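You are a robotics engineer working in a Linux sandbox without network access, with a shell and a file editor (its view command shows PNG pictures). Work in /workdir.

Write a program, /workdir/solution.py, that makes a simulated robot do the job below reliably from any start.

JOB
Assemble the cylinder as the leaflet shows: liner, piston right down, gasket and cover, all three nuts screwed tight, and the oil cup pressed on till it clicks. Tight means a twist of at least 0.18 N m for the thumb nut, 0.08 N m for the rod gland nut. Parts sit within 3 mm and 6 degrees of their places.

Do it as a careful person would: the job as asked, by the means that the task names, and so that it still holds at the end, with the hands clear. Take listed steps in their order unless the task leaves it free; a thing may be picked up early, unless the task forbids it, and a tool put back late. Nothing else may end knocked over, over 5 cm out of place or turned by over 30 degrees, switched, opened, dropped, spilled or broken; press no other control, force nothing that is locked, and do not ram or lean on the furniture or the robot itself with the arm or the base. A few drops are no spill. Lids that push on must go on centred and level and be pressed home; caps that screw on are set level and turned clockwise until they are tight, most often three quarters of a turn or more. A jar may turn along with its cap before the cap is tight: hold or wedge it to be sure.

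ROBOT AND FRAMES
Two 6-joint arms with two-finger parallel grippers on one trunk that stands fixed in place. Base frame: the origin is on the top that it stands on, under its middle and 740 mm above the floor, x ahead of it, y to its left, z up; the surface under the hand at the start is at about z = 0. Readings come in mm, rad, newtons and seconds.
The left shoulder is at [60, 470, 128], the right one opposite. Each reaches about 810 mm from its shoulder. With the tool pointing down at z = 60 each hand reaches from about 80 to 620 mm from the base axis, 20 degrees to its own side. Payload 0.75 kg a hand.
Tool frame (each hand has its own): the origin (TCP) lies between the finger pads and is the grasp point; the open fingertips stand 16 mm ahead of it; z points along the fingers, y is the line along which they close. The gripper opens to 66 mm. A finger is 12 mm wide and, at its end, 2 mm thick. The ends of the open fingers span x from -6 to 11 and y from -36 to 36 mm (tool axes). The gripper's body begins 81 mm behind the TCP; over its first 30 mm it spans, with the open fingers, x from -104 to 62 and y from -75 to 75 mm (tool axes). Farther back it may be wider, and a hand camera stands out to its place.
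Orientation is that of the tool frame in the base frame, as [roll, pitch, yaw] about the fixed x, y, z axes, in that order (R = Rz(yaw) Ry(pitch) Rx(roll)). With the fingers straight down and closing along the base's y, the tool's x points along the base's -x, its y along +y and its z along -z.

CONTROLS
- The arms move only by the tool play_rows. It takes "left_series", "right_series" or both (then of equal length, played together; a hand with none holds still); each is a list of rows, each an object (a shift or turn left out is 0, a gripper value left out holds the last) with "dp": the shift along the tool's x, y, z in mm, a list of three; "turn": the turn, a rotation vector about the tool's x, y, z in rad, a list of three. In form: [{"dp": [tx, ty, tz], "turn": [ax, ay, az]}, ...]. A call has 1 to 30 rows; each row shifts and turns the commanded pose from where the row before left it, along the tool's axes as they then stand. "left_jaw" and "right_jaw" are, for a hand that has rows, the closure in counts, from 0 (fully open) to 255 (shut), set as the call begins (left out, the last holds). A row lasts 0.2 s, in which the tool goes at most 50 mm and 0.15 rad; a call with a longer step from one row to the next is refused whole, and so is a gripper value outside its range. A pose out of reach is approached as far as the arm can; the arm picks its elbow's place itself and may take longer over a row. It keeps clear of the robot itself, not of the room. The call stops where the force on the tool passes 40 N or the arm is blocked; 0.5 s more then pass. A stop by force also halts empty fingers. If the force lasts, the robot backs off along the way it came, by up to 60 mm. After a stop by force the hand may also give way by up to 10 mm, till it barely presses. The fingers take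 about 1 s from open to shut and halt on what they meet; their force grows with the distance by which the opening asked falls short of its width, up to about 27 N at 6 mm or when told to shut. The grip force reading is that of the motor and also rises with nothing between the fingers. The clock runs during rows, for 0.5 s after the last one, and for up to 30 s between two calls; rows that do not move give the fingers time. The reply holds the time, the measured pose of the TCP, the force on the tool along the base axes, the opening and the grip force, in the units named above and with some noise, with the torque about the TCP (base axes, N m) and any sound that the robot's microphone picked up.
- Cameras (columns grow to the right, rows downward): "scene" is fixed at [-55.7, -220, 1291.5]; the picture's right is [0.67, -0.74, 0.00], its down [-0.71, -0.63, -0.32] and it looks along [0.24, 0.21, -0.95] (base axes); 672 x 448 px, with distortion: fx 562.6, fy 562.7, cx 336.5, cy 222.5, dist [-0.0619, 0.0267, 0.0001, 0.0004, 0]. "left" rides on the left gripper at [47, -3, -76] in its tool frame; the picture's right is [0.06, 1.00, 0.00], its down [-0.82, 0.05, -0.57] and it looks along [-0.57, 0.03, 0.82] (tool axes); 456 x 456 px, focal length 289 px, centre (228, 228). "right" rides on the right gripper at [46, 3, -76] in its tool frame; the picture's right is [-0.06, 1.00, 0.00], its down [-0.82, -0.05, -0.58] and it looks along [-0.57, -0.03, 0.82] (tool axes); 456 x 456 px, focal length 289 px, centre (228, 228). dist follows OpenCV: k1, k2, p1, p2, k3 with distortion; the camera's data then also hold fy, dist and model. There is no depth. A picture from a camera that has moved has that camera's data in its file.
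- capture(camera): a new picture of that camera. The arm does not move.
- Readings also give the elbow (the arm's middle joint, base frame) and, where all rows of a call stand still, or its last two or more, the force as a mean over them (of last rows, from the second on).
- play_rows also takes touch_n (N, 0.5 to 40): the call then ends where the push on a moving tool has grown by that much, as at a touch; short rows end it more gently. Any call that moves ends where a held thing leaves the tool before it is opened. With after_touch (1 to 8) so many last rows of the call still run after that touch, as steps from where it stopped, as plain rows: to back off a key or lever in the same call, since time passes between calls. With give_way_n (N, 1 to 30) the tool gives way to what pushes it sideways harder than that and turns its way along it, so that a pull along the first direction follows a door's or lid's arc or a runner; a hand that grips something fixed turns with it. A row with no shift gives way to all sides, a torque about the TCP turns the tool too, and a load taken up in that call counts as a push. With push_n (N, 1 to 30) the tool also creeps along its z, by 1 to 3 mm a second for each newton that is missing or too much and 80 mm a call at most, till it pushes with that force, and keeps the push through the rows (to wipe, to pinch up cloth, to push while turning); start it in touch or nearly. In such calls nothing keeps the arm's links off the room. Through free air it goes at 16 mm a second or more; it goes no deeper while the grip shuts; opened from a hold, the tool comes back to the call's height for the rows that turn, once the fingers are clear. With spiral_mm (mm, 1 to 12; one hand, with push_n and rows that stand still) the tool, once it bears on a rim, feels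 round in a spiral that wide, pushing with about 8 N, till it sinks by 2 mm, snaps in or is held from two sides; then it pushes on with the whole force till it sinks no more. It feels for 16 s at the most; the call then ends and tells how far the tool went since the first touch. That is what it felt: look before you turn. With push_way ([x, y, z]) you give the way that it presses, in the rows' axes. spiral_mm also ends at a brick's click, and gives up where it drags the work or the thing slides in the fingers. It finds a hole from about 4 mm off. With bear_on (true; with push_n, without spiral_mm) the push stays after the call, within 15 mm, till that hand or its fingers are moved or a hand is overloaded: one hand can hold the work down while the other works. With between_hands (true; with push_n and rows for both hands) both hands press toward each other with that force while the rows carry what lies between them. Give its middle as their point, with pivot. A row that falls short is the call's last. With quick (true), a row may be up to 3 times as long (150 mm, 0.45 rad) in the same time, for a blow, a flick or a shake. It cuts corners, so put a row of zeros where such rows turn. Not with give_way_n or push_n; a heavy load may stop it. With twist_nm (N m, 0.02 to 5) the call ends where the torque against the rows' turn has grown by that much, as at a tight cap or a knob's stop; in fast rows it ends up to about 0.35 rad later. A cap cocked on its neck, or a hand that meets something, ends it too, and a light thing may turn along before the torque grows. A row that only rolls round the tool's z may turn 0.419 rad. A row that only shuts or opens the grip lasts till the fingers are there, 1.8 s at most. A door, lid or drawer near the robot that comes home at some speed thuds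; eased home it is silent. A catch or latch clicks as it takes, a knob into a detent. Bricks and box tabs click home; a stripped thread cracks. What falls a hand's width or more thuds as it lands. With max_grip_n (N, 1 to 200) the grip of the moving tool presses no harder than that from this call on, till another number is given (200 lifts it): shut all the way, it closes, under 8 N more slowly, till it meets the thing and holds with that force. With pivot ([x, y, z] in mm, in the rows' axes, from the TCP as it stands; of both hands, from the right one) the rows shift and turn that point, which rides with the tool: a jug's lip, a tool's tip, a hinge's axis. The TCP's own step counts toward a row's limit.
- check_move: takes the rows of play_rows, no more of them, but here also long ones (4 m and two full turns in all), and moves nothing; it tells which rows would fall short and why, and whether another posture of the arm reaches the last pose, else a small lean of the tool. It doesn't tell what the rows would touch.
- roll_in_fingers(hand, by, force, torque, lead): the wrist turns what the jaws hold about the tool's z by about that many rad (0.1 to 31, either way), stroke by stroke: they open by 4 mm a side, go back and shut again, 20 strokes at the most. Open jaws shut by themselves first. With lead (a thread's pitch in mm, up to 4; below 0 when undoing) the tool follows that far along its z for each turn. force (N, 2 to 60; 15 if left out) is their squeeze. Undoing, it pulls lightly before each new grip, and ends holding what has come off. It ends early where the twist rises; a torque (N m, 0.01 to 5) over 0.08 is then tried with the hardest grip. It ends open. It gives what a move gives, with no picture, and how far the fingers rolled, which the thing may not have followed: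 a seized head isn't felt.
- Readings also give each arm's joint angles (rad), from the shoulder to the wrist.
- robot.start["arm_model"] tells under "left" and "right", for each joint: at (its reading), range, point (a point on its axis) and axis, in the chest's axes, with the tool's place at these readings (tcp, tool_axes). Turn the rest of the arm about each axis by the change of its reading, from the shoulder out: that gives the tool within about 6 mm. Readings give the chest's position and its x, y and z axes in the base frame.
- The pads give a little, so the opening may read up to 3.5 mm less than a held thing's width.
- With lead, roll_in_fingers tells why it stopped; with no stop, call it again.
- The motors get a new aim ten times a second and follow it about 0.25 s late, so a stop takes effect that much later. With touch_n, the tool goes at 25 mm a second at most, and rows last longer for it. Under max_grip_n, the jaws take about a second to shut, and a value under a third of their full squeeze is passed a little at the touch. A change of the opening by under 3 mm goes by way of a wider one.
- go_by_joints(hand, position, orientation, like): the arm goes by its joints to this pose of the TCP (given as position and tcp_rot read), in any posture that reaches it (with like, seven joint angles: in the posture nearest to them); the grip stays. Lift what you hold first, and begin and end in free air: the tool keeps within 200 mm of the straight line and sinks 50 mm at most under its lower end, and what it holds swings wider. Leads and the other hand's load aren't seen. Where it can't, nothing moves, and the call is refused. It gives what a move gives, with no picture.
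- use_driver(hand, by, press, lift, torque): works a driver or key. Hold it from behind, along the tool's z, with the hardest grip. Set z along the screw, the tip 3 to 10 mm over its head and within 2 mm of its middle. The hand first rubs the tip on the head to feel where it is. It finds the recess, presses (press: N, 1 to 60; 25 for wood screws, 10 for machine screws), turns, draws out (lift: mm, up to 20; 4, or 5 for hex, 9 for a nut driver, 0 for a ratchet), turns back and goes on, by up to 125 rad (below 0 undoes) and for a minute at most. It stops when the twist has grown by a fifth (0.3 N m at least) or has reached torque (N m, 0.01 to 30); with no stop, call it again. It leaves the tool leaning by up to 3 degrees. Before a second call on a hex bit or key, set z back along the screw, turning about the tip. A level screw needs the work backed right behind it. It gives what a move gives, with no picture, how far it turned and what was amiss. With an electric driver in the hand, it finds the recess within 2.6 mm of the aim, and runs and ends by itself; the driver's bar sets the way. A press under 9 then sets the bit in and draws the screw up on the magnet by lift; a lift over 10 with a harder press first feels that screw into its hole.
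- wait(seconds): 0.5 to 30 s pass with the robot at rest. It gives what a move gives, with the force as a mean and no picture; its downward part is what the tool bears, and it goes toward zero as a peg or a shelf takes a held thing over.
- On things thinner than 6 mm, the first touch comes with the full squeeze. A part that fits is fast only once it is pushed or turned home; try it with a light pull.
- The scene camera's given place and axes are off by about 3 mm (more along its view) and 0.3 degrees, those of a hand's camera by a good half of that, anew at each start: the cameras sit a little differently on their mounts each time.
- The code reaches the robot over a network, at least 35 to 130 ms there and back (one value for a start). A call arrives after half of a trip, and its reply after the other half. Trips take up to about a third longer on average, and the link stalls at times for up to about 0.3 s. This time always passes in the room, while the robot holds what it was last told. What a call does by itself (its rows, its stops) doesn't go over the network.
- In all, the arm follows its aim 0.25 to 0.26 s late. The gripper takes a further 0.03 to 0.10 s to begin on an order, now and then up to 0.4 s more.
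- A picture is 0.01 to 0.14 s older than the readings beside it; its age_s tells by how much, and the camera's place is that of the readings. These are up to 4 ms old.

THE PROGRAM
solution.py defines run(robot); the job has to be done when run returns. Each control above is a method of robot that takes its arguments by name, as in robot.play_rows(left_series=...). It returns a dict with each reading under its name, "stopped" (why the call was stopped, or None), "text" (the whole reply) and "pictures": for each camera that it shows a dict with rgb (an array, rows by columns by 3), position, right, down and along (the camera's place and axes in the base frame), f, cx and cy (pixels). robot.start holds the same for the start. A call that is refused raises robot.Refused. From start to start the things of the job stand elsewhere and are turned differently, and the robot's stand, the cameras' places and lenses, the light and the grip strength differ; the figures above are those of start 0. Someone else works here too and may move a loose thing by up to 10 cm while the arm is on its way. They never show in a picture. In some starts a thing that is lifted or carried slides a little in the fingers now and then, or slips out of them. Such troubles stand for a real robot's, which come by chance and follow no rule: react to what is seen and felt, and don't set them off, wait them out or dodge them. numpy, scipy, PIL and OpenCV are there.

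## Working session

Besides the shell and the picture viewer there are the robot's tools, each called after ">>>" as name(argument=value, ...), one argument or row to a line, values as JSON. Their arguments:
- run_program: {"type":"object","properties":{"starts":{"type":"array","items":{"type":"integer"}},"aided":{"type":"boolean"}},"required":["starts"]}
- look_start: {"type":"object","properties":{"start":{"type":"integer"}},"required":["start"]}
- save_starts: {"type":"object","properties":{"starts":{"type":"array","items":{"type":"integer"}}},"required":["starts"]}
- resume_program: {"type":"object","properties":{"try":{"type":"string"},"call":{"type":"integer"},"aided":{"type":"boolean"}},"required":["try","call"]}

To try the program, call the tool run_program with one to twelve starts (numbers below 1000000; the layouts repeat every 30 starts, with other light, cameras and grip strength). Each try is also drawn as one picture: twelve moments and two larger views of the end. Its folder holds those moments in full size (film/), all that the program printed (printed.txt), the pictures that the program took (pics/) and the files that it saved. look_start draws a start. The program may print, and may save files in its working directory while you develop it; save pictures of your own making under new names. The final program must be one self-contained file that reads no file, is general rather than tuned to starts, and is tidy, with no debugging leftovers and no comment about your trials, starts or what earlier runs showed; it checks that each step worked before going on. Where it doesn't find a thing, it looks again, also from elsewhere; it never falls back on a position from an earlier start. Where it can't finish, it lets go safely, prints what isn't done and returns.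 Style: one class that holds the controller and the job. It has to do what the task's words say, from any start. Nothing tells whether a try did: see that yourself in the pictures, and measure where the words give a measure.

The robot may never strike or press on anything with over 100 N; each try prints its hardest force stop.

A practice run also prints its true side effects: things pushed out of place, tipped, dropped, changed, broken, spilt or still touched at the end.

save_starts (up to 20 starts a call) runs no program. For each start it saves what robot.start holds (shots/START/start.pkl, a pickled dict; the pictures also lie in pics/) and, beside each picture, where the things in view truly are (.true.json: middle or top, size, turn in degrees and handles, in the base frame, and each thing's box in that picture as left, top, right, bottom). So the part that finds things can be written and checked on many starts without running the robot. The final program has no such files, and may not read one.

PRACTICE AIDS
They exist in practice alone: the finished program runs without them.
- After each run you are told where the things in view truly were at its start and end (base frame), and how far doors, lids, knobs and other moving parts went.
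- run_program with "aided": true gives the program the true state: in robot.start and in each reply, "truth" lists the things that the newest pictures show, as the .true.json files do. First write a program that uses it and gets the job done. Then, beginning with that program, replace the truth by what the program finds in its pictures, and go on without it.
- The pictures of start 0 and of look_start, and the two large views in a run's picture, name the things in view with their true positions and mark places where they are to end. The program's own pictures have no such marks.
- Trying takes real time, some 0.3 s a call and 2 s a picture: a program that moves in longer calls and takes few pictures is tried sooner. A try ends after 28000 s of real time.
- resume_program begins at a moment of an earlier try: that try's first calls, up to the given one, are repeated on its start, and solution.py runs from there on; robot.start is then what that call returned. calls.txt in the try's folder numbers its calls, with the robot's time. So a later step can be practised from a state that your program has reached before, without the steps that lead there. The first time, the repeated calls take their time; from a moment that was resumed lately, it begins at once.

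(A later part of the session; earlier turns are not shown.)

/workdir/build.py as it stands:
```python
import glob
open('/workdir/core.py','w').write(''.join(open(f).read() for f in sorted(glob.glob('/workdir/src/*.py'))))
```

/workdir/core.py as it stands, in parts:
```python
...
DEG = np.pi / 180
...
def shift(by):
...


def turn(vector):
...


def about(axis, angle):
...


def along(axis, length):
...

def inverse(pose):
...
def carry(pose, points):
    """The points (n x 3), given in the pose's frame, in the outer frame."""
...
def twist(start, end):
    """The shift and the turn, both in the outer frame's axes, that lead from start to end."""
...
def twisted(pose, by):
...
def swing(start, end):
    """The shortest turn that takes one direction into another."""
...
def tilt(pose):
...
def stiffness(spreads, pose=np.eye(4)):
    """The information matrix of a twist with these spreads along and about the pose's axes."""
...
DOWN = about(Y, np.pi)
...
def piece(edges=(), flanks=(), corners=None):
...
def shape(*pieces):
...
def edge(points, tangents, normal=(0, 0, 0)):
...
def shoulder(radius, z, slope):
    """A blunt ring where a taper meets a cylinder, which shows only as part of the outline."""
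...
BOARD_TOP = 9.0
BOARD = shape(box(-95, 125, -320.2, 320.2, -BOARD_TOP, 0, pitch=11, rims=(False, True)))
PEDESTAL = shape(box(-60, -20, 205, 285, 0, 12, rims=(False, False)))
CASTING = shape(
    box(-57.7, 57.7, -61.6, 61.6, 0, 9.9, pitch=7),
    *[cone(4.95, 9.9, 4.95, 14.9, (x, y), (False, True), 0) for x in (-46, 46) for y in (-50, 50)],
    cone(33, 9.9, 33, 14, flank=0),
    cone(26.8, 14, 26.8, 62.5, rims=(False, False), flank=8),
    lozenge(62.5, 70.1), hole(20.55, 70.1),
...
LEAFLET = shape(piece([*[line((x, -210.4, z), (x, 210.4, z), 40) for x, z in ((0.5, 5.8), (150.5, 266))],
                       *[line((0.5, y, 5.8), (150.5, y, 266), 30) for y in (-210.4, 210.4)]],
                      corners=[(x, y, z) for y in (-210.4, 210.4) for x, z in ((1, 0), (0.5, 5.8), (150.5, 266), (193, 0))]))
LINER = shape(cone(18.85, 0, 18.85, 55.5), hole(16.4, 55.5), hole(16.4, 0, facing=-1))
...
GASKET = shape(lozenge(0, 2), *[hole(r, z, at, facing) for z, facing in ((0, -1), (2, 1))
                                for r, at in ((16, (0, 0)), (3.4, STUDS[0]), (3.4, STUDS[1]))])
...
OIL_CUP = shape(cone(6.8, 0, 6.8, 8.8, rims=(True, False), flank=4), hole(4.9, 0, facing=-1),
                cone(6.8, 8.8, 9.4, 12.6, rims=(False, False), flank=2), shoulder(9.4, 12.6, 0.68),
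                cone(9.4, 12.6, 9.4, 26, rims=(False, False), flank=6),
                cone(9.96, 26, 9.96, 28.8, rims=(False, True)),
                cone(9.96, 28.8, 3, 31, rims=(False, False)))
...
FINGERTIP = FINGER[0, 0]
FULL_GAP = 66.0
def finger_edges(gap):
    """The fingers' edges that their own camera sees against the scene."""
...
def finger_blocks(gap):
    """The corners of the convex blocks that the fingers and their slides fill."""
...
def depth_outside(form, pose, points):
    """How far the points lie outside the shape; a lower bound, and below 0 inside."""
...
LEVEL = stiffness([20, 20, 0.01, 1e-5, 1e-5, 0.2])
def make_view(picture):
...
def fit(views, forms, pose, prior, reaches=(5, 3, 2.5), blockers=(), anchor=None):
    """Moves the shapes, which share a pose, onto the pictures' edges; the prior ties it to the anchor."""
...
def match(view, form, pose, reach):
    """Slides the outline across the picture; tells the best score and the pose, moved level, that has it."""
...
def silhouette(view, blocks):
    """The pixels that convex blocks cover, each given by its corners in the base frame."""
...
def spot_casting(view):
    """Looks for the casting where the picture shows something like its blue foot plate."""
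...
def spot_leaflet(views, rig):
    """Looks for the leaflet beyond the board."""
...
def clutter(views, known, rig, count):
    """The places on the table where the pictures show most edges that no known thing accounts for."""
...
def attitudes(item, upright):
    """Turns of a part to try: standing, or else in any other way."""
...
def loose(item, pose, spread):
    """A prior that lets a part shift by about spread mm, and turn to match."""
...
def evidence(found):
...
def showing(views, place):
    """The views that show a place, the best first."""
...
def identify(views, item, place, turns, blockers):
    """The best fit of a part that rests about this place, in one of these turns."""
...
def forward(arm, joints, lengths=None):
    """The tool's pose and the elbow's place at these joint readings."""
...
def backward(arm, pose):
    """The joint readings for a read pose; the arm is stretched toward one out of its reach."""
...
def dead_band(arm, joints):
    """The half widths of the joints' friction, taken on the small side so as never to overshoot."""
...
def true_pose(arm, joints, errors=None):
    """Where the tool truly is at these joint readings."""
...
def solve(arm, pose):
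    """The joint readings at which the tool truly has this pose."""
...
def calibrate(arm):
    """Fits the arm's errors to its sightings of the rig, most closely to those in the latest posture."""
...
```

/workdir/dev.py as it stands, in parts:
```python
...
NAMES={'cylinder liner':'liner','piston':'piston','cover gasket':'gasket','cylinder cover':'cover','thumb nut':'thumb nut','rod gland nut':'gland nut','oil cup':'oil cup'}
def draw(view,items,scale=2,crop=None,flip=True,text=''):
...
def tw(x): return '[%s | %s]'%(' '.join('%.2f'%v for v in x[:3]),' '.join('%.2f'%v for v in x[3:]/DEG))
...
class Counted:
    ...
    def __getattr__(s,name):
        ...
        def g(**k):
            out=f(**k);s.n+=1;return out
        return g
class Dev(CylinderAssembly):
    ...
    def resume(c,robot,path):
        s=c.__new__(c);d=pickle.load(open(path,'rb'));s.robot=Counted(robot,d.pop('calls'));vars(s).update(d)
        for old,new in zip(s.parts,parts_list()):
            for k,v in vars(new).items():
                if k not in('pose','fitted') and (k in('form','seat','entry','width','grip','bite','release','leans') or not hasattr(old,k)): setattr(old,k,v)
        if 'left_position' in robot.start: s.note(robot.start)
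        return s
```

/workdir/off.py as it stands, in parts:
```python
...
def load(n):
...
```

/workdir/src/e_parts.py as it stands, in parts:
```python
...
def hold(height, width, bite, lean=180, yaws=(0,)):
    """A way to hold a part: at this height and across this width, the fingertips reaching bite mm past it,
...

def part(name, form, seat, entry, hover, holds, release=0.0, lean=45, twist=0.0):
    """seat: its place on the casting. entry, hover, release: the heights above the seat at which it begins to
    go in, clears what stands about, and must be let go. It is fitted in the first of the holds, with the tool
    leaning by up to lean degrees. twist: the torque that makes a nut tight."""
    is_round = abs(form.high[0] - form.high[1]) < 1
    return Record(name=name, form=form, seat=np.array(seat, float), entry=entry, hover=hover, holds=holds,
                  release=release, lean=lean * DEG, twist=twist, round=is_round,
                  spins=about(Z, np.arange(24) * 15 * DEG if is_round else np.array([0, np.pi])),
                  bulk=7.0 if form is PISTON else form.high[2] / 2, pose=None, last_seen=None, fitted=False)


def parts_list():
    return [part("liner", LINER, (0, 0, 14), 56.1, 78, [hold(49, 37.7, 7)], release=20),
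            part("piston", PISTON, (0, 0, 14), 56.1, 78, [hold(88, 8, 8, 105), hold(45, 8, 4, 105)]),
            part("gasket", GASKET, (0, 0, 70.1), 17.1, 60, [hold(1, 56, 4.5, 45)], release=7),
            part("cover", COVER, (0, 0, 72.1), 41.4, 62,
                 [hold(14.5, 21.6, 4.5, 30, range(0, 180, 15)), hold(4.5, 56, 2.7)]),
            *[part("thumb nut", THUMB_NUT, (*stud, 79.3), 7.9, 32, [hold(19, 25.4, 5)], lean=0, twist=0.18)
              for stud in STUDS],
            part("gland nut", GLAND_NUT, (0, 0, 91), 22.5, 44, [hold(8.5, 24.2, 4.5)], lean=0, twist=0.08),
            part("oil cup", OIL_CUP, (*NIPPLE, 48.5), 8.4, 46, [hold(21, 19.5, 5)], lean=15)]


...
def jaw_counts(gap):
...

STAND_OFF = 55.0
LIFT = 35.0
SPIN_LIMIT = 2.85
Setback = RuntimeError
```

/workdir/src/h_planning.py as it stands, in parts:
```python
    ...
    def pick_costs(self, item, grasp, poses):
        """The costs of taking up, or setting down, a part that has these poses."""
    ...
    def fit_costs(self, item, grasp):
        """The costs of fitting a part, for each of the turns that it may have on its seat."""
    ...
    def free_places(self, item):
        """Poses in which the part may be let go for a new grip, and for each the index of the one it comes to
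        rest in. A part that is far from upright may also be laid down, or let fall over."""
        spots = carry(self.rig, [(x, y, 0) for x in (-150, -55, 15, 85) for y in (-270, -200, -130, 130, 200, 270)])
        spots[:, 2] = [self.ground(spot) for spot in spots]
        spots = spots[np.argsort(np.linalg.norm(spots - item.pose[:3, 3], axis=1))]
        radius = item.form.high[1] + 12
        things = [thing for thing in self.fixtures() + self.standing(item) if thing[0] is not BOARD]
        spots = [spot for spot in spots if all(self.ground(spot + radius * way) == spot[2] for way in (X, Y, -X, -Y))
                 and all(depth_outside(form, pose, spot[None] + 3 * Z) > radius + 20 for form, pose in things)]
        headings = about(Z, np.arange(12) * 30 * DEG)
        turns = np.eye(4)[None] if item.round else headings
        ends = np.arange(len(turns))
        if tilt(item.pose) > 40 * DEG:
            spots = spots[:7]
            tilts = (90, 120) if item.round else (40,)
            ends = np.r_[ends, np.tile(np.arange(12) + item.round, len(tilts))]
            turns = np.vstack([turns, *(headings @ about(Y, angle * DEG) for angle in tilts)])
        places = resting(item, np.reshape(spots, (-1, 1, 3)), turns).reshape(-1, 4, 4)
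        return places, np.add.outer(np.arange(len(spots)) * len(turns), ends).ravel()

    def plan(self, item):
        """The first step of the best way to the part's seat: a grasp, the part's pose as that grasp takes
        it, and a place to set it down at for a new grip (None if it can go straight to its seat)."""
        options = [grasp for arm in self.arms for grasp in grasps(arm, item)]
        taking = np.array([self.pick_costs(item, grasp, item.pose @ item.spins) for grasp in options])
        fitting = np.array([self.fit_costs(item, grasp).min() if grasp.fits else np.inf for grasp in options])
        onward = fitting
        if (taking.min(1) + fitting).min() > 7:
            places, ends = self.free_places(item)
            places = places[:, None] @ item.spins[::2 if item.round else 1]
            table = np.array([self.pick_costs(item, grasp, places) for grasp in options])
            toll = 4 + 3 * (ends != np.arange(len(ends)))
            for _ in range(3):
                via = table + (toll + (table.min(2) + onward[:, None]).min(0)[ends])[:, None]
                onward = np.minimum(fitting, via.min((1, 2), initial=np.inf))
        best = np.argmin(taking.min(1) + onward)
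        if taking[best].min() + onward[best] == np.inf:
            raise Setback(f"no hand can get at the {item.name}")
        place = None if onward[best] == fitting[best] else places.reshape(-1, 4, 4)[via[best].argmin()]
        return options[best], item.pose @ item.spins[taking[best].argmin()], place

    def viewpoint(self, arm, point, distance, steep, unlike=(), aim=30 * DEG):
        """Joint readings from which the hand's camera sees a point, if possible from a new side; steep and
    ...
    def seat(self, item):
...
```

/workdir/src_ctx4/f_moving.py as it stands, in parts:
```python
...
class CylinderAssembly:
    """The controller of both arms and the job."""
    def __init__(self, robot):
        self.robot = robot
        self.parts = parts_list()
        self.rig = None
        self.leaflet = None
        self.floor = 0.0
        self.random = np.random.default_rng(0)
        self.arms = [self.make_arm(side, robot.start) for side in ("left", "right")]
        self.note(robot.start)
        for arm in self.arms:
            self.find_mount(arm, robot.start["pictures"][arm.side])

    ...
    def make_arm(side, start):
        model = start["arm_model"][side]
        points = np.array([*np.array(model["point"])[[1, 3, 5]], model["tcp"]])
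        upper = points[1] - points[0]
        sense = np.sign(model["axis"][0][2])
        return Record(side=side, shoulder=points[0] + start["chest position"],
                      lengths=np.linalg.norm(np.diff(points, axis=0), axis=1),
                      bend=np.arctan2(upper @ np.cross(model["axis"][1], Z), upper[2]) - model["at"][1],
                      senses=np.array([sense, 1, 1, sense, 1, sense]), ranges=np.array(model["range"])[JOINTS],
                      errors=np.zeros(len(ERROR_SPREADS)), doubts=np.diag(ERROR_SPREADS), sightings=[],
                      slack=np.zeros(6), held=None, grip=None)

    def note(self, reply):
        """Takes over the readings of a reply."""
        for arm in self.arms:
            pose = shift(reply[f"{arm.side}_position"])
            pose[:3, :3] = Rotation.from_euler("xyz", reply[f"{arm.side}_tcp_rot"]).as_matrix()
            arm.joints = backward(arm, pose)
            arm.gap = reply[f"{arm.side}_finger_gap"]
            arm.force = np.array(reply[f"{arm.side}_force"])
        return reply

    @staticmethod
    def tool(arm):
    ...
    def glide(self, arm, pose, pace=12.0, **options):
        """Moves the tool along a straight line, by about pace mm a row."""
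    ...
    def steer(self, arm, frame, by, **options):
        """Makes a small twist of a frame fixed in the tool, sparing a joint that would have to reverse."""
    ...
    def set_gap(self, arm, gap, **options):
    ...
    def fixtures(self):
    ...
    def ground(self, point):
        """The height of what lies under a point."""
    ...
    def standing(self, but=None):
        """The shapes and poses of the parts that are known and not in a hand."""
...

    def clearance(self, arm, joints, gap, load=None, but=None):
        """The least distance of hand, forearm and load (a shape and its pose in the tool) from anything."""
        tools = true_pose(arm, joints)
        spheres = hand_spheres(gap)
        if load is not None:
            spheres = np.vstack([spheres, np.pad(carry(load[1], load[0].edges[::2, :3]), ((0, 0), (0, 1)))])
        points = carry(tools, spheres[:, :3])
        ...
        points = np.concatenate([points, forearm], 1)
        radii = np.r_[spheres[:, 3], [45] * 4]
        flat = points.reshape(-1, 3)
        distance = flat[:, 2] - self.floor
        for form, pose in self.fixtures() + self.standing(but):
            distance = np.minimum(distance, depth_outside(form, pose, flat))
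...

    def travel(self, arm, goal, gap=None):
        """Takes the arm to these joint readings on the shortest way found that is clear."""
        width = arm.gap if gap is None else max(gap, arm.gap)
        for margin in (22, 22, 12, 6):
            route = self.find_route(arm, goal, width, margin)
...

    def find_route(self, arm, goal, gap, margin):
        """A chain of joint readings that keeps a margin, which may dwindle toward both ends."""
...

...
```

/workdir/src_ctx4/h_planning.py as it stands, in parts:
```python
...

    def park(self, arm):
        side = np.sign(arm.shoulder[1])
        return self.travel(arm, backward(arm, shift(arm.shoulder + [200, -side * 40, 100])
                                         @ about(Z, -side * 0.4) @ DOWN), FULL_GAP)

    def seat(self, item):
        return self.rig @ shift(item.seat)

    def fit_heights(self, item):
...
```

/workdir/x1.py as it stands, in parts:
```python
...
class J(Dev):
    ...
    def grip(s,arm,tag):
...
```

```bash
cd /workdir; python3 - <<'EOF'
p='/workdir/src/h_planning.py';s=open(p).read()
s=s.replace('''        """Poses in which the part may be let go for a new grip, and for each the index of the one it comes to
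        rest in. A part that is far from upright may also be laid down, or let fall over."""''','''        """Poses in which the part may be let go for a new grip, their costs, and the index of the one that each
        comes to rest in. A part that is far from upright may also be laid down, or let fall over."""''')
s=s.replace('''        return places, np.add.outer(np.arange(len(spots)) * len(turns), ends).ravel()
''','''        ends = np.add.outer(np.arange(len(spots)) * len(turns), ends).ravel()
        corners = carry(places[ends], np.vstack(item.form.blocks))
        room = np.min([depth_outside(form, pose, corners.reshape(-1, 3)) for form, pose in things], axis=0)
        tolls = 4 + 3 * (ends != np.arange(len(ends))) + 20 * np.exp(-room.reshape(corners.shape[:2]).min(1) / 10)
        return places, tolls, ends
''')
s=s.replace("places, ends = self.free_places(item)","places, tolls, ends = self.free_places(item)")
s=s.replace("            toll = 4 + 3 * (ends != np.arange(len(ends)))\n","")
s=s.replace("via = table + (toll + ","via = table + (tolls + ")
open(p,'w').write(s)

p='/workdir/src/f_moving.py';s=open(p).read()
s=s.replace('''

STAND_OFF = 55.0
LIFT = 35.0
HOVER = 22.0


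def open_gap(item):
    return min(item.width + 22, FULL_GAP)


Setback = RuntimeError
''','')
s=s.replace('''        self.floor = 0.0
''','''        self.heard = set()
''')
s=s.replace("slack=np.zeros(6), held=None, grip=None)","slack=np.zeros(6), parked=False, held=None, hold=None, grip=None)")
s=s.replace('''            arm.force = np.array(reply[f"{arm.side}_force"])
''','''            arm.force = np.array(reply[f"{arm.side}_force"])
        if "snap" in str(reply.get("heard")):
            self.heard.add("snap")
''')
s=s.replace("distance = flat[:, 2] - self.floor\n","distance = flat[:, 2] - self.floor()\n")
s=s.replace('''    def clearance(self''','''    def missing(self):
        return [item for item in self.parts if item.pose is None]

    def floor(self):
        """The height that the hands keep above while some part may be anywhere."""
        return max([BOARD_TOP + item.form.high[2] for item in self.missing()], default=0)

    def clearance(self''')
s=s.replace('''        width = arm.gap if gap is None else max(gap, arm.gap)
''','''        for other in self.arms:
            if other is not arm and not other.parked and not homing:
                self.park(other)
        arm.parked = False
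        width = arm.gap if gap is None else max(gap, arm.gap)
''').replace("def travel(self, arm, goal, gap=None):","def travel(self, arm, goal, gap=None, homing=False):")
s=s.replace('''    def find_route(self''','''    def park(self, arm):
        """Takes the hand out to its side, clear of the work and of the scene camera's view."""
        side = np.sign(arm.shoulder[1])
        pose = shift(arm.shoulder + [200, -side * 40, 100]) @ about(Z, -side * 0.4) @ DOWN
        self.travel(arm, backward(arm, pose), None if arm.held else FULL_GAP, homing=True)
        arm.parked = True

    def find_route(self''')
open(p,'w').write(s)
EOF
head -30 src/f_moving.py
cat > src/g_looking.py <<'EOF'

    # ------------------------------------------------------------------------ looking

    def find_mount(self, arm, picture):
        """Finds where the hand's camera sits from where the fingers show in its picture."""
        view = make_view(picture)
        arm.read_mount = view.pose = inverse(forward(arm, arm.joints)[0]) @ view.pose
        fingers = fit([view], [finger_edges(arm.gap)], np.eye(4), stiffness([5] * 3 + [1e-4] * 3), (12, 6, 3, 2))
        arm.mount = inverse(fingers.pose) @ view.pose

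    def look(self, arm):
        """A picture from the hand, which also serves to correct the arm's readings."""
        view = make_view(self.robot.capture(camera=arm.side)["pictures"][arm.side])
        joints = backward(arm, view.pose @ inverse(arm.read_mount))
        arm.slack = np.clip(arm.slack + (arm.joints - joints) / dead_band(arm, joints), -1, 1)
        arm.joints = view.joints = joints
        view.pose = arm.mount
        view.free = cv2.dilate(silhouette(view, finger_blocks(arm.gap)), np.ones((5, 5))) == 0
        view.pose = self.tool(arm) @ arm.mount
        view.gauge = self.gauge(arm, view)
        view.pose = self.tool(arm) @ arm.mount
        return view

    def gauge(self, arm, view):
        """Finds casting and board in the view, and corrects the arm's errors or, if it has moved, their place."""
        doubts = twist(self.rig, true_pose(arm, arm.joints, arm.errors + arm.doubts) @ arm.mount
                       @ inverse(view.pose) @ self.rig)
        prior = np.linalg.inv(4 * doubts.T @ doubts + np.diag([0.6 ** 2] * 3 + [0.003 ** 2] * 3))
        blockers = self.standing() + ([(arm.held.form, self.tool(arm) @ arm.grip)] if arm.held else [])
        practised = len(arm.sightings) > 2
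        reaches = (6, 4, 2.5) if practised else (12, 8, 5, 3, 2.5)
        found = fit([view], [CASTING, BOARD], self.rig, prior, reaches, blockers)
        if found.score < 0.7 and found.count > 100:
            prior = np.linalg.inv(np.linalg.inv(prior) + np.diag([10, 10, 0, 0, 0, 0.05]) ** 2)
            start = fit([view], [CASTING], match(view, CASTING, self.rig, 60)[1], prior, (10, 6), blockers).pose
            wider = fit([view], [CASTING, BOARD], start, prior, (12, 8, 5, 3, 2.5), blockers, self.rig)
            if wider.score > max(found.score + 0.08, 0.68) and wider.count > 100:
                found = wider
                if practised:
                    self.move_rig(twisted(self.rig, twist(self.rig, found.pose) * [1, 1, 0, 0, 0, 1]))
        if found.score > 0.63 and found.count > (30 if practised else 150):
            arm.sightings.append(Record(
                joints=arm.joints, seen=inverse(view.pose) @ found.pose, rig=self.rig,
                scatter=np.linalg.inv(found.information / 3 + stiffness([100] * 3 + [1] * 3))))
            calibrate(arm)
        return found

    def move_rig(self, pose):
        """Notes a new place of the board, and of all that stands on it."""
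        for item in self.parts:
            if item.pose is not None and self.ground(item.pose[:3, 3]) > 0:
                item.pose = pose @ inverse(self.rig) @ item.pose
        self.rig = pose

    def see_grip(self, arm):
        """Measures how the held part sits in the fingers."""
        item, view = arm.held, self.look(arm)
        view = Record(**{**vars(view), "pose": arm.mount, "free": np.ones_like(view.free), "blockers": [
            (shape(*(piece(corners=block) for block in finger_blocks(arm.gap))), np.eye(4))]})
        pinch = carry(arm.grip, [Z * arm.hold.height])[0]
        lever = np.eye(6)
        lever[:3, 3:] = -np.cross(pinch - arm.grip[:3, 3], np.eye(3)).T
        prior = lever.T @ stiffness(np.r_[2, 0.3, 2, np.array([0.2, 0.2, 1.5] if item.twist else [0.6, 3, 1.5]) * DEG]) @ lever
        found = fit([view], [item.form], arm.grip, prior, (8, 5, 3, 2.5))
        if found.score < 0.7:
            prior = lever.T @ stiffness([4, 0.5, 4, DEG, 6 * DEG, 3 * DEG]) @ lever
            slid = max((fit([view], [item.form], shift(pinch + slide) @ about(Y, angle) @ shift(-pinch) @ arm.grip,
                            prior, (10, 6, 4, 2.5))
                        for slide in (0 * Z, 5 * Z, 5 * X, -5 * X) for angle in np.arange(-2, 3) * 10 * DEG), key=evidence)
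            found = slid if slid.score > found.score + 0.08 else found
        if found.score > 0.6:
            arm.grip = found.pose
        return found

    def screens(self, item):
        """What may hide a part; it is taken a little lower, so as not to hide a flush edge."""
        return [(form, along(Z, -1.5) @ pose) for form, pose in [(CASTING, self.rig), *self.standing(item)]]

    def sight(self, arm, item, rise=1.0):
        """Measures a part afresh in a new picture, where it may be about rise mm higher or lower than
        thought; tells if it was seen."""
        view, screens = self.look(arm), self.screens(item)
        prior = stiffness([4, 4, rise, DEG, DEG, 1e-3 if item.round else 0.05])
        found = fit([view], [item.form], item.pose, prior, (10, 6, 3, 2.5), screens)
        if found.score < 0.68:
            start = match(view, item.form, item.pose, 45)[1]
            found = max(found, fit([view], [item.form], start, prior, (6, 3, 2.5), screens), key=evidence)
        if found.score > 0.62 and found.count > 15:
            item.pose = found.pose
            return True
        return False

    def settled(self, item, views, pose):
        """The part's best fit near a pose; it is taken to stand flat on the ground unless it plainly doesn't."""
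        middle = along(Z, item.bulk)
        place = (pose @ middle)[:3, 3]
        views, screens = showing(views, place), self.screens(item)
        nudges = turn(np.array([0 * X, X, -X, Y, -Y]) * min(0.2, 6 / item.form.high[2]))
        best = max((fit(views, [item.form], start, loose(item, start, 4), (5, 3, 2.5), screens)
                    for start in pose @ middle @ nudges @ inverse(middle)), key=evidence)
        if tilt(pose) < 20 * DEG:
            flat = shift([*place[:2], self.ground(place)]) @ swing(pose[:3, 2], Z) @ shift(-pose[:3, 3]) @ pose
            flat = fit(views, [item.form], flat, LEVEL, (5, 3, 2.5), screens)
            if flat.score > best.score - 0.03:
                return flat.pose
        if item.form in (LINER, GASKET) and tilt(best.pose) > np.pi / 2:
            return best.pose @ middle @ DOWN @ inverse(middle)
        return best.pose

    def heaps(self, views, count):
        """The places where the views show something that is not accounted for."""
        known = [thing for thing in self.fixtures() + self.standing() if thing[0] is not BOARD and thing[0] is not PEDESTAL]
        return [np.array([*place[:2], self.ground(place)]) for place in clutter(views, known, self.rig, count)]

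    def locate(self, views, places=None):
        """Looks in the views for the missing parts, first as standing, then as lying or leaning."""
        for upright, least, spare in ((True, 0.73, 6), (False, 0.7, 2)):
            kinds = {item.name: item for item in self.missing()}.values()
            if not kinds:
                return
            finds = [(identify(views, item, place, attitudes(item, upright), self.screens(item)), item.name)
                     for place in places or self.heaps(views, len(kinds) + spare) for item in kinds]
            for found, name in sorted(finds, key=lambda find: -evidence(find[0])):
                item = next((item for item in self.missing() if item.name == name), None)
                if item and found.score > least and found.count > 40 and all(
                        depth_outside(form, pose, carry(found.pose, item.form.edges[:, :3])).min() > 0
                        for form, pose in self.standing()):
                    item.pose = self.settled(item, views, found.pose)

    def views_of(self, point, distances, arm=None, steep=40 * DEG, aim=30 * DEG):
        """Pictures of a point from different sides, taken by the given or else the nearer hand."""
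        arm = arm or min(self.arms, key=lambda arm: np.linalg.norm(arm.shoulder - point))
        views = []
        for distance in distances:
            eyes = [view.pose[:3, 3] for view in views]
            goals = (self.viewpoint(arm, point, distance + extra, steep, eyes, aim) for extra in (0, 40, 80, 140))
            goal = next((goal for goal in goals if goal is not None), None)
            if goal is not None:
                self.travel(arm, goal, FULL_GAP)
                views.append(self.look(arm))
        return views

    def overview(self, arm):
        """Pictures of this arm's side of the work area."""
        side = np.sign(arm.shoulder[1])
        return [view for x, y, steep in ((0, 200, 20), (100, 200, 25), (30, 280, 20)) for view in self.views_of(
            carry(self.rig, [(x, side * y, 0)])[0], [340], arm, steep * DEG, 15 * DEG)]

    def survey(self):
        """Finds casting and leaflet, gauges both arms on the casting, and finds the parts."""
        for arm in self.arms:
            self.park(arm)
        scene = make_view(self.robot.capture(camera="scene")["pictures"]["scene"])
        found = max(spot_casting(scene), spot_casting(make_view(self.robot.start["pictures"]["scene"])),
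                    key=lambda found: found.score)
        if found.score < 0.55:
            raise Setback("the casting is not in sight")
        self.rig = found.pose
        self.leaflet = spot_leaflet([scene], self.rig).pose
        views = []
        for arm in self.arms[::-1]:
            taken = self.views_of(self.rig[:3, 3] + 40 * Z, [260, 210, 210], arm, 45 * DEG)
            while len(arm.sightings) < 3 and len(taken) < 7:
                taken += self.views_of(self.rig[:3, 3] + 40 * Z, [300, 240], arm, 35 * DEG)
            if len(arm.sightings) < 2:
                raise Setback(f"the {arm.side} hand's camera does not find the casting")
            taken += self.overview(arm)
            for view in taken:
                view.pose = true_pose(arm, view.joints) @ arm.mount
            views += taken
        self.leaflet = fit(views, [LEAFLET], self.leaflet, LEVEL, (12, 8, 5, 3), [(CASTING, self.rig)]).pose
        self.search(views)

    def search(self, views):
        """Finds the missing parts in these views, and looks closely at whatever stays in doubt."""
        sought, visited = self.missing(), []
        self.locate(views)
        for item in sought:
            if item.pose is not None and tilt(item.pose) > 0.01:
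                views = views + self.views_of(carry(item.pose, [Z * item.bulk])[0], [200, 200])
                item.pose = self.settled(item, views, item.pose)
        while self.missing() and len(visited) < 3:
            places = [place for place in self.heaps(views, 6) if all(np.linalg.norm(place - seen) > 40 for seen in visited)]
            if not places:
                break
            visited.append(places[0])
            views = views + self.views_of(places[0] + 10 * Z, [200, 200])
            self.locate(views, places[:1])

    def find_again(self, item):
        """Looks for a part around where it was last seen, and then everywhere."""
        if item.last_seen is not None:
            place = np.r_[item.last_seen[:2], BOARD_TOP]
            views = self.views_of(place, [220, 220])
            self.locate(views, [np.r_[place[:2], self.ground(place)]])
            if self.missing():
                self.search(views + self.views_of(place, [340, 340], steep=20 * DEG, aim=15 * DEG))
        if item.pose is None:
            self.search([view for arm in self.arms for view in self.overview(arm) + self.views_of(
                self.rig[:3, 3] - 90 * X, [300], arm, 20 * DEG, 15 * DEG)])
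        if item.pose is None:
            raise Setback(f"the {item.name} is not to be found")
EOF
cat > src/i_handling.py <<'EOF'

    # ------------------------------------------------------------------------ handling

    def approach(self, arm, frame, goal, end=0.0, tolerance=0.6, way=-Z):
        """Brings a frame fixed in the tool along a way till it is end mm short of the goal, and never
        backs, since the joints jump where they reverse; tells if it arrived within the tolerance."""
        for _ in range(25):
            miss = twist(self.tool(arm) @ frame, goal)
            left = miss[:3] @ way - end
            aside = miss[:3] - (miss[:3] @ way) * way
            off = max(np.linalg.norm(aside), 40 * abs(miss[5]))
            if left < 1 and off < tolerance:
                return left > -2.5
            if left < -1.2:
                return False
            step = np.clip(0.35 * left + 0.3, 0.2, 7)
            stopped = self.steer(arm, frame, np.r_[0.7 * aside + step * way, 0.6 * miss[3:]])
            if stopped:
                raise Setback(f"the hand was stopped: {stopped}")
        return False

    def sink(self, arm, goal, end, pace):
        """Lowers the held part toward end mm above the goal, till it bears on something; tells its height."""
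        limit = np.clip(arm.force[2], 3.5, 7) + 5
        for _ in range(60):
            miss = twist(self.tool(arm) @ arm.grip, goal)
            left = -miss[2] - end
            if left < 0.7 or arm.force[2] > limit:
                break
            if self.steer(arm, arm.grip, np.r_[0.4 * miss[:2], -min(pace, 0.6 * left + 0.3), 0.4 * miss[3:]]):
                break
        self.check_hold(arm)
        return -twist(self.tool(arm) @ arm.grip, goal)[2]

    def holds_part(self, arm):
        return arm.held is not None and -5 < arm.gap - arm.hold.width < 3

    def check_hold(self, arm):
        if not self.holds_part(arm):
            raise Setback(f"the {arm.held.name} is not in the fingers")

    def lose(self, item):
        item.last_seen, item.pose = item.pose[:3, 3], None

    def take(self, item, grasp, pose):
        """Picks a part up."""
        arm, relative = grasp.arm, inverse(item.pose) @ pose @ inverse(grasp.grip)
        pads = along(Z, FINGERTIP - grasp.hold.bite)
        self.travel(arm, solve(arm, item.pose @ relative @ along(Z, -STAND_OFF)), FULL_GAP)
        for tolerance in (0.8, 1.0, 1.3, 1.8):
            if not self.sight(arm, item):
                self.lose(item)
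                raise Setback(f"the {item.name} is not where it was")
            tool = item.pose @ relative
            self.glide(arm, tool @ along(Z, -32), gap=grasp.hold.gap)
            self.approach(arm, pads, tool @ pads, 16, 2.0, tool[:3, 2])
            if self.sight(arm, item) and np.linalg.norm(twist(tool, item.pose @ relative)[:3]) < 4:
                tool = item.pose @ relative
                if self.approach(arm, pads, tool @ pads, 0, tolerance, tool[:3, 2]):
                    break
            self.glide(arm, self.tool(arm) @ along(Z, -45))
        else:
            raise Setback(f"the hand does not settle on the {item.name}")
        self.set_gap(arm, 0)
        arm.held, arm.hold, arm.grip = item, grasp.hold, inverse(self.tool(arm)) @ item.pose
        arm.grip[1, 3] -= carry(arm.grip, [Z * grasp.hold.height])[0, 1]
        self.check_hold(arm)
        self.glide(arm, along(Z, LIFT) @ tool, 6)
        self.check_hold(arm)

    def let_go(self, arm, gap):
        """Opens the fingers and draws them off the part."""
        self.set_gap(arm, min(gap, FULL_GAP))
        if arm.held:
            arm.held.pose, arm.held = self.tool(arm) @ arm.grip, None
        self.glide(arm, self.tool(arm) @ along(Z, -26), 6)
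        self.glide(arm, self.tool(arm) @ along(Z, -24), gap=FULL_GAP)

    def set_down(self, arm, place):
        """Sets the held part down at a place."""
        item = arm.held
        self.travel(arm, solve(arm, along(Z, LIFT) @ place @ inverse(arm.grip)))
        self.see_grip(arm)
        self.check_hold(arm)
        self.approach(arm, arm.grip, place, 6, 3.0)
        self.sink(arm, place, -2.5, 2)
        self.let_go(arm, arm.hold.width + 14)
        item.pose = place
        if tilt(place) > 0.01 or not self.sight(arm, item):
            self.lose(item)

    def insert(self, arm, item):
        """Carries the held part over its seat and lowers it till it has gone in, or bears on its thread."""
        self.see_grip(arm)
        costs = self.fit_costs(item, Record(arm=arm, hold=arm.hold, grip=arm.grip, lean=0))
        if costs.min() == np.inf or item.twist and tilt(DOWN @ arm.grip) > 4 * DEG:
            raise Setback(f"the {item.name} sits askew in the fingers")
        spin = item.spins[costs.argmin()]
        self.travel(arm, solve(arm, along(Z, item.hover) @ self.seat(item) @ spin @ inverse(arm.grip)))
        for tolerance in (0.5, 0.5, 0.6, 0.7, 0.8):
            self.check_hold(arm)
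            self.see_grip(arm)
            self.approach(arm, arm.grip, self.seat(item) @ spin, item.entry + 11, 2.0)
            self.see_grip(arm)
            goal = self.seat(item) @ spin
            if self.approach(arm, arm.grip, goal, item.entry + 1.5, tolerance):
                height = self.sink(arm, goal, item.entry - 6, 2)
                self.see_grip(arm)
                goal = self.seat(item) @ spin
                if height < item.entry - 4:
                    height = self.sink(arm, goal, item.release or -3, 4)
                if item.twist or item.form is OIL_CUP:
                    if height < item.travel + 2 and np.linalg.norm(twist(self.tool(arm) @ arm.grip, goal)[:2]) < 1.5:
                        return goal
                elif height < item.release + 2:
                    return goal
            self.glide(arm, along(Z, item.entry + 22) @ goal @ inverse(arm.grip), 6)
        raise Setback(f"the {item.name} does not go in")

    def roll(self, arm, angle, pace=0.41, gap=None, **options):
        """Turns the hand about its own axis, after setting the fingers; tells the torque that resists at the end."""
        count = int(abs(angle) / pace) + 1
        rows = [{"turn": [0, 0, angle / count]}] * count
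        if gap is not None:
            rows, options[f"{arm.side}_jaw"] = [{"dp": [0, 0, 0]}] + rows, jaw_counts(gap)
        reply = self.note(self.robot.play_rows(**{f"{arm.side}_series": rows}, **options))
        arm.slack[5] = np.sign(angle) * arm.senses[5]
        return np.inf if reply["stopped"] else -forward(arm, arm.joints)[0][:3, 2] @ reply[f"{arm.side}_moment"]

    def regrip(self, arm, item, spin):
        """Opens, turns the hand back to this spin, centres it on the nut and shuts it; tells the nut's height."""
        way = item.holds[0]
        self.roll(arm, spin - arm.joints[5] * arm.senses[5], gap=way.width + 7)
        seen = self.sight(arm, item, 2.0)
        offset = twist(self.seat(item), item.pose)
        if not seen or np.linalg.norm(offset[:2]) > 3:
            self.lose(item)
            raise Setback(f"the {item.name} is not on its thread")
        tips = shift([-arm.errors[15], -arm.errors[16], FINGERTIP])
        goal = self.seat(item)[:3, 3] + Z * (offset[2] + way.height - way.bite)
        for _ in range(6):
            here = self.tool(arm) @ tips
            miss = twist(here, shift(goal) @ swing(here[:3, 2], -Z) @ shift(-here[:3, 3]) @ here)
            if np.linalg.norm(miss[:2]) < 0.9 and -2 < miss[2] < 3.5:
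                break
            self.steer(arm, tips, np.r_[0.7 * miss[:2], 0 if -1 < miss[2] < 3 else 0.6 * miss[2], 0.5 * miss[3:]])
        self.set_gap(arm, 0)
        return offset[2]

    def screw(self, arm, item):
        """Runs a nut that bears on its thread down stroke by stroke, and then tightens it slowly."""
        item.pose, arm.held = self.tool(arm) @ arm.grip, None
        idle = []
        for _ in range(16):
            torque = self.roll(arm, SPIN_LIMIT - arm.joints[5] * arm.senses[5], twist_nm=0.08)
            height = self.regrip(arm, item, -SPIN_LIMIT)
            if torque > 0.08 and height < 2:
                break
            if torque < 0.08:
                idle.append(torque)
        else:
            raise Setback(f"the {item.name} does not run down its thread")
        friction, most = max(np.median(idle or [0.03]), 0), 0
        for _ in range(5):
            for _ in range(6):
                torque = self.roll(arm, 0.12, 0.06) - friction
                most = max(most, torque) if torque < np.inf else most
                if most > item.twist + 0.07:
                    return
            self.regrip(arm, item, -SPIN_LIMIT)
        if most < item.twist + 0.015:
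            raise Setback(f"the {item.name} does not get tight")

    def press(self, arm, item):
        """Presses the cup down on its nipple till it clicks."""
        for force in (10, 14, 18, 24):
            if "snap" in self.heard:
                return
            self.note(self.robot.play_rows(**{f"{arm.side}_series": [{"dp": [0, 0, 0]}] * 6}, push_n=force,
                                           push_way=(-self.tool(arm)[2, :3]).tolist()))
            arm.slack = np.zeros(6)
        if "snap" not in self.heard:
            raise Setback(f"the {item.name} does not click")

    def is_seated(self, arm, item):
        """Looks whether a part sits in its place, if need be from other sides."""
        goal = item.pose
        for distance in (None, 190, 230):
            if distance:
                goal_joints = self.viewpoint(arm, goal[:3, 3] + Z * item.form.high[2], distance, 35 * DEG, [self.tool(arm)[:3, 3]])
                if goal_joints is None:
                    continue
                self.travel(arm, goal_joints, FULL_GAP)
            item.pose = goal
            if self.sight(arm, item, 3.0):
                miss = twist(self.seat(item), item.pose)
                if np.linalg.norm(miss[:3]) < 2.6 and tilt(item.pose) < 4 * DEG:
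                    return True
        return False

    # ------------------------------------------------------------------------ the job

    def install(self, item):
        """Finds a part, brings it into a hand that can fit it, fits it and checks it."""
        for _ in range(5):
            if item.pose is None:
                self.find_again(item)
            grasp, pose, place = self.plan(item)
            self.take(item, grasp, pose)
            if place is None:
                break
            self.set_down(grasp.arm, place)
        else:
            raise Setback(f"the {item.name} does not come to stand within reach")
        arm = grasp.arm
        self.heard.clear()
        goal = self.insert(arm, item)
        if item.twist:
            self.screw(arm, item)
        elif item.form is OIL_CUP:
            self.press(arm, item)
        self.let_go(arm, grasp.hold.width + 8)
        item.pose = goal
        if not self.is_seated(arm, item):
            self.lose(item)
            raise Setback(f"the {item.name} does not sit in its place")
        item.fitted = True

    def recover(self):
        """After a setback, sets down what a hand holds, and brings the hands up clear of everything."""
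        for arm in self.arms:
            if arm.parked:
                continue
            item = arm.held
            if self.holds_part(arm):
                self.glide(arm, along(Z, np.clip(150 - (self.tool(arm) @ arm.grip)[2, 3], 0, 90)) @ self.tool(arm), 8)
            if self.holds_part(arm):
                self.see_grip(arm)
                item.pose = self.tool(arm) @ arm.grip
                places, tolls, _ = self.free_places(item)
                places = places[:, None] @ item.spins
                costs = self.pick_costs(item, Record(arm=arm, hold=arm.hold, grip=arm.grip), places) + tolls[:, None]
                self.set_down(arm, places.reshape(-1, 4, 4)[costs.argmin()])
            else:
                self.let_go(arm, arm.gap + 10)
                if item:
                    self.lose(item)
            self.glide(arm, along(Z, np.clip(140 - self.tool(arm)[2, 3], 0, 90)) @ self.tool(arm))

    def attempt(self, step, *arguments, tries=6):
        """Runs a step, and again after each setback; tells if it succeeded."""
        for _ in range(tries):
            try:
                step(*arguments)
                return True
            except (Setback, self.robot.Refused) as trouble:
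                print(f"Setback: {trouble}.")
                if step != self.recover and self.rig is not None:
                    self.attempt(self.recover, tries=3)
        return False

    def run(self):
        if self.attempt(self.survey, tries=2):
            for item in self.parts:
                if not self.attempt(self.install, item):
                    break
        for arm in self.arms:
            if not arm.parked:
                self.attempt(self.park, arm, tries=2)
        left = [item.name for item in self.parts if not item.fitted]
        print("Not done: " + ", ".join(left) + "." if left else "The cylinder is assembled.")


def run(robot):
    CylinderAssembly(robot).run()
EOF
python3 - <<'EOF'
p='/workdir/src/e_parts.py';s=open(p).read()
s=s.replace("release=0.0, lean=45, twist=0.0):","release=0.0, travel=0.0, lean=45, twist=0.0):")
s=s.replace('''go in, clears what stands about, and must be let go. It is fitted in the first of the holds, with the tool
    leaning by up to lean degrees. twist: the torque that makes a nut tight."""''','''go in, clears what stands about, and must be let go; travel: how far it is screwed or pressed. It is fitted in
    the first of the holds, the tool leaning by up to lean degrees. twist: the torque that makes a nut tight."""''')
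s=s.replace("release=release, lean","release=release, travel=travel, lean")
s=s.replace("[hold(19, 25.4, 5)], lean=0","[hold(19, 25.4, 5)], travel=6.7, lean=0")
s=s.replace("[hold(8.5, 24.2, 4.5)], lean=0","[hold(8.5, 24.2, 4.5)], travel=3.2, lean=0")
s=s.replace("[hold(21, 19.5, 5)], lean=15","[hold(21, 19.5, 5)], travel=4, lean=15")
open(p,'w').write(s)
p='/workdir/src/i_handling.py';s=open(p).read()
s=s.replace("if item.twist or item.form is OIL_CUP:\n","if item.travel:\n")
open(p,'w').write(s)
EOF
python3 build.py; grep -n "snap\|press \|sunk\|stroke" runs/019_start0/printed.txt | head -40; ls runs
```

```text
Setback = RuntimeError


class CylinderAssembly:
    """The controller of both arms and the job."""

    def __init__(self, robot):
        self.robot = robot
        self.parts = parts_list()
        self.rig = None
        self.leaflet = None
        self.heard = set()
        self.random = np.random.default_rng(0)
        self.arms = [self.make_arm(side, robot.start) for side in ("left", "right")]
        self.note(robot.start)
        for arm in self.arms:
            self.find_mount(arm, robot.start["pictures"][arm.side])

    # ------------------------------------------------------------------------ moving

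    @staticmethod
    def make_arm(side, start):
        model = start["arm_model"][side]
        points = np.array([*np.array(model["point"])[[1, 3, 5]], model["tcp"]])
        upper = points[1] - points[0]
        sense = np.sign(model["axis"][0][2])
        return Record(side=side, shoulder=points[0] + start["chest position"],
                      lengths=np.linalg.norm(np.diff(points, axis=0), axis=1),
                      bend=np.arctan2(upper @ np.cross(model["axis"][1], Z), upper[2]) - model["at"][1],
                      senses=np.array([sense, 1, 1, sense, 1, sense]), ranges=np.array(model["range"])[JOINTS],
8:#231  270.4 stroke 0.047  F [-0.9 -2.1  7.2] M [-0.18 -0.08  0.05] gap 24.0 26.9 
10:#236  281.5 stroke 0.047  F [-2.2 -5.2  0.9] M [ 0.14 -0.16  0.04] gap 24.0 27.5 
12:#242  293.2 stroke 0.020  F [-2.6 -3.2  0.5] M [-0.03 -0.05  0.02] gap 24.0 27.0 
14:#247  303.3 stroke inf  F [-1.7 -2.7 -2.8] M [ 0.28 -0.15 -0.16] gap 23.9 27.0 stopped in row 12 (right hand): the torque grew by the amoun
56:sunk to 7.911049772717135
61:   HEARD snap at call 322
62:#322  394.0 press 10   [-0.31 0.73 1.59 | 0.30 -0.11 0.03] F [-1.9 -1.3 13.3] M [-0.4   0.12  0.01] gap 18.2 27.2 
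63:snap [(-161.0, [242.0, -30.0, 73.0]), (-90.0, [285.0, -30.0, 52.0])]
002_start1
004_start0
005_start0
006_start0
006_start9
007_start0
008_start0
009_start0
010_start0
010_start9
011_start9
012_start12
013_start0
014_start0
015_start0
016_start0
017_start0
018_start0
019_start0
020_start10
020_start21
020_start4
021_start0
021_start1
021_start2
021_start3
021_start4
021_start5
021_start6
021_start7
021_start8
021_start9
022_start10
022_start12
022_start16
022_start19
022_start21
022_start22
022_start23
022_start24
022_start27
022_start28
```

```bash
cd /workdir; python3 - <<'EOF'
p='/workdir/src/e_parts.py';s=open(p).read()
s=s.replace("travel=6.7, lean=0","travel=6.2, lean=0").replace("travel=4, lean=15","travel=6.7, lean=15")
open(p,'w').write(s)
p='/workdir/src/f_moving.py';s=open(p).read()
s=s.replace("Setback = RuntimeError\n","",1)
open(p,'w').write(s)
EOF
python3 build.py
cat > trace.py <<'EOF'
"""logging subclass of the real program"""
from dev import *
import traceback,os
def things(r):
    t=r.get('truth') or [];return t['things'] if isinstance(t,dict) else t
class T(CylinderAssembly):
    npic=0;truth=[]
    def __init__(s,robot): super().__init__(Counted(robot))
    def log(s,*a): print('#%d %.0f'%(s.robot.n,s.reply['time']),*a,flush=True)
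    def note(s,r):
        s.reply=r
        if r.get('heard'): s.log('HEARD',r['heard'])
        if r.get('stopped') and 'torque' not in r['stopped']: s.log('STOPPED',r['stopped'][:150])
        return super().note(r)
    def look(s,arm):
        v=super().look(arm);s.view=v;s.truth=things(s.robot.last);g=v.gauge;e=twist(s.rig,g.pose)
        s.gtext='g%.2f/%d'%(g.score,g.count)
        if g.count>30 and g.score<.68: s.log('  weak gauge',s.gtext,tw(e))
        return v
    def pic(s,tag):
        s.npic+=1
        its=[(a.held.form,s.tool(a)@a.grip) for a in s.arms if a.held]+[(CASTING,along(Z,0)@s.rig)]+s.standing()
        cv2.imwrite(f'd{s.npic:03d}.jpg',draw(s.view,its,2,None,flip=False,text=tag));return 'd%d'%s.npic
    def err(s,item,pose):
        c=carry(pose,[[0,0,item.form.high[2]/2]])[0];ts=[t for t in s.truth if NAMES.get(t['name'])==item.name]
        if not ts: return ''
        t=min(ts,key=lambda t:np.linalg.norm(t['centre']-c));return 'vs truth %s T%.0f/%d'%((c-t['centre']-s.bias()).round(1),tilt(pose)/DEG,t['tilt'])
    def bias(s):
        if not hasattr(s,'rig0'):
            t=[t for t in things(s.robot.start) if 'gasket' in t['name']];s.rig0=s.rig[:3,3]-(np.array([t[0]['centre'][0]+40,t[0]['centre'][1]-245,9]) if t else s.rig[:3,3])
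        return s.rig0
    def move_rig(s,pose): s.log('RIG MOVED',tw(twist(s.rig,pose)));super().move_rig(pose)
    def sight(s,arm,item,*a):
        old=item.pose;fits=[];f0=core.fit
        def spy(views,forms,*b,**k):
            f=f0(views,forms,*b,**k)
            if forms[0] is item.form: fits.append('%.2f/%d'%(f.score,f.count))
            return f
        core.fit=spy
        try: r=super().sight(arm,item,*a)
        finally: core.fit=f0
        s.log('  sight',r,fits,s.gtext,tw(twist(old,item.pose)),s.err(item,item.pose),s.pic('sight'));return r
    def see_grip(s,arm):
        old=arm.grip;f=super().see_grip(arm);s.log('  grip %.2f/%d'%(f.score,f.count),s.gtext,tw(twist(old,f.pose)),'gap',arm.gap,s.err(arm.held,s.tool(arm)@arm.grip),s.pic('grip'));return f
    def approach(s,arm,frame,goal,end=0.,tolerance=.6,way=-Z):
        n=s.robot.n;s.steps=[];r=super().approach(arm,frame,goal,end,tolerance,way);e=twist(goal,s.tool(arm)@frame);e[:3]+=end*way
        s.log('  approach',end.__round__(1),r,s.robot.n-n,'steps',tw(e),'F',arm.force)
        if not r: print('      ',' '.join(s.steps))
        return r
    steps=[]
    def steer(s,arm,frame,by,**o):
        a=s.tool(arm)@frame;r=super().steer(arm,frame,by,**o);d=twist(a,s.tool(arm)@frame)
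        s.steps.append('(%.1f %.1f %.1f>%.1f %.1f %.1f F%.0f)'%(*by[:3],*d[:3],arm.force[2]));return r
    def sink(s,arm,goal,end,pace):
        n=s.robot.n;s.steps=[];r=super().sink(arm,goal,end,pace);s.log('  sink to %.1f:'%end,s.robot.n-n,'steps',tw(twist(goal,s.tool(arm)@arm.grip)),'F',arm.force,[x.split('F')[1][:-1] for x in s.steps[-6:]]);return r
    def roll(s,arm,angle,pace=.41,gap=None,**o):
        r=super().roll(arm,angle,pace,gap,**o)
        if gap is None: s.log('  roll %.2f -> %.3f'%(angle,r),'spin %.2f'%arm.joints[5],'F',arm.force,'gap',arm.gap)
        return r
    def regrip(s,arm,item,spin):
        n=s.robot.n;r=super().regrip(arm,item,spin);s.log('  height %.2f'%r,s.robot.n-n,'calls',[t['yaw'] for t in s.truth if NAMES.get(t['name'])==item.name and np.linalg.norm(t['centre'][:2]-item.pose[:2,3])<15]);return r
    def plan(s,item):
        t=time.process_time();g,pose,place=super().plan(item);s.log('plan',item.name,g.arm.side,g.hold.height,round(g.lean/DEG),'tilt %.0f'%(tilt(pose)/DEG),None if place is None else (place[:3,3],tilt(place)/DEG),'%.0fs'%(time.process_time()-t));return g,pose,place
    def travel(s,arm,goal,*a,**k):
        t=time.process_time();super().travel(arm,goal,*a,**k);t=time.process_time()-t
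        if t>5: s.log('  slow route %.0fs'%t)
    def search(s,views):
        t=time.process_time();sought=s.missing();super().search(views)
        s.log('search %.0fs'%(time.process_time()-t),[(p.name,None if p.pose is None else (p.pose[:3,3].round(),round(tilt(p.pose)/DEG))) for p in sought])
    def recover(s): s.log('recover');super().recover()
    def install(s,item):
        s.save('%d'%[p is item for p in s.parts].index(True));super().install(item);s.log('DONE',item.name)
    def save(s,tag):
        d={k:v for k,v in vars(s).items() if k not in('robot','view')};d['calls']=s.robot.n
        pickle.dump(d,open(f'state_{s.robot.n}.pkl','wb'));s.log('=== part',tag)
    @classmethod
    def resume(c,robot,path):
        s=c.__new__(c);d=pickle.load(open(path,'rb'));s.robot=Counted(robot,d.pop('calls'));vars(s).update(d);fresh=parts_list()
        for old,new in zip(s.parts,fresh):
            for k in('pose','fitted','last_seen'): setattr(new,k,getattr(old,k))
        s.parts=fresh
        if 'left_position' in robot.start: s.note(robot.start)
        s.survey=lambda:None;inst=s.install;s.install=lambda it:None if it.fitted else inst(it)
        s.save=lambda tag:(pickle.dump({**{k:v for k,v in vars(s).items() if k not in('robot','view','survey','install','save')},'calls':s.robot.n},open(f'state_{s.robot.n}.pkl','wb')),s.log('=== part',tag))
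        return s
def run(robot):
    import io,contextlib
    spec=open('/workdir/resume.txt').read().strip() if os.path.exists('/workdir/resume.txt') else ''
    real=sys.stdout
    with open('log.txt','w') as f, contextlib.redirect_stdout(f):
        try: (T.resume(robot,spec) if spec else T(robot)).run()
        except Exception: traceback.print_exc(file=f)
    lines=open('log.txt').read().splitlines()
    print('\n'.join([l[:170] for l in lines if any(k in l for k in('Setback','STOPPED','RIG','Error','Not done','assembled','thud'))][:14]+lines[-2:-1]))
EOF
python3 - <<'EOF'
p='/workdir/dev.py';s=open(p).read()
s=s.replace("out=f(**k);s.n+=1;return out","out=f(**k);s.n+=1;s.last=out;return out")
open(p,'w').write(s)
EOF
mv trace.py tracer.py; printf "import sys\nsys.path.insert(0,'/workdir')\nfrom tracer import run\n" > solution.py; rm -f resume.txt; python3 -c "import tracer"
```

```text
(no output)
```

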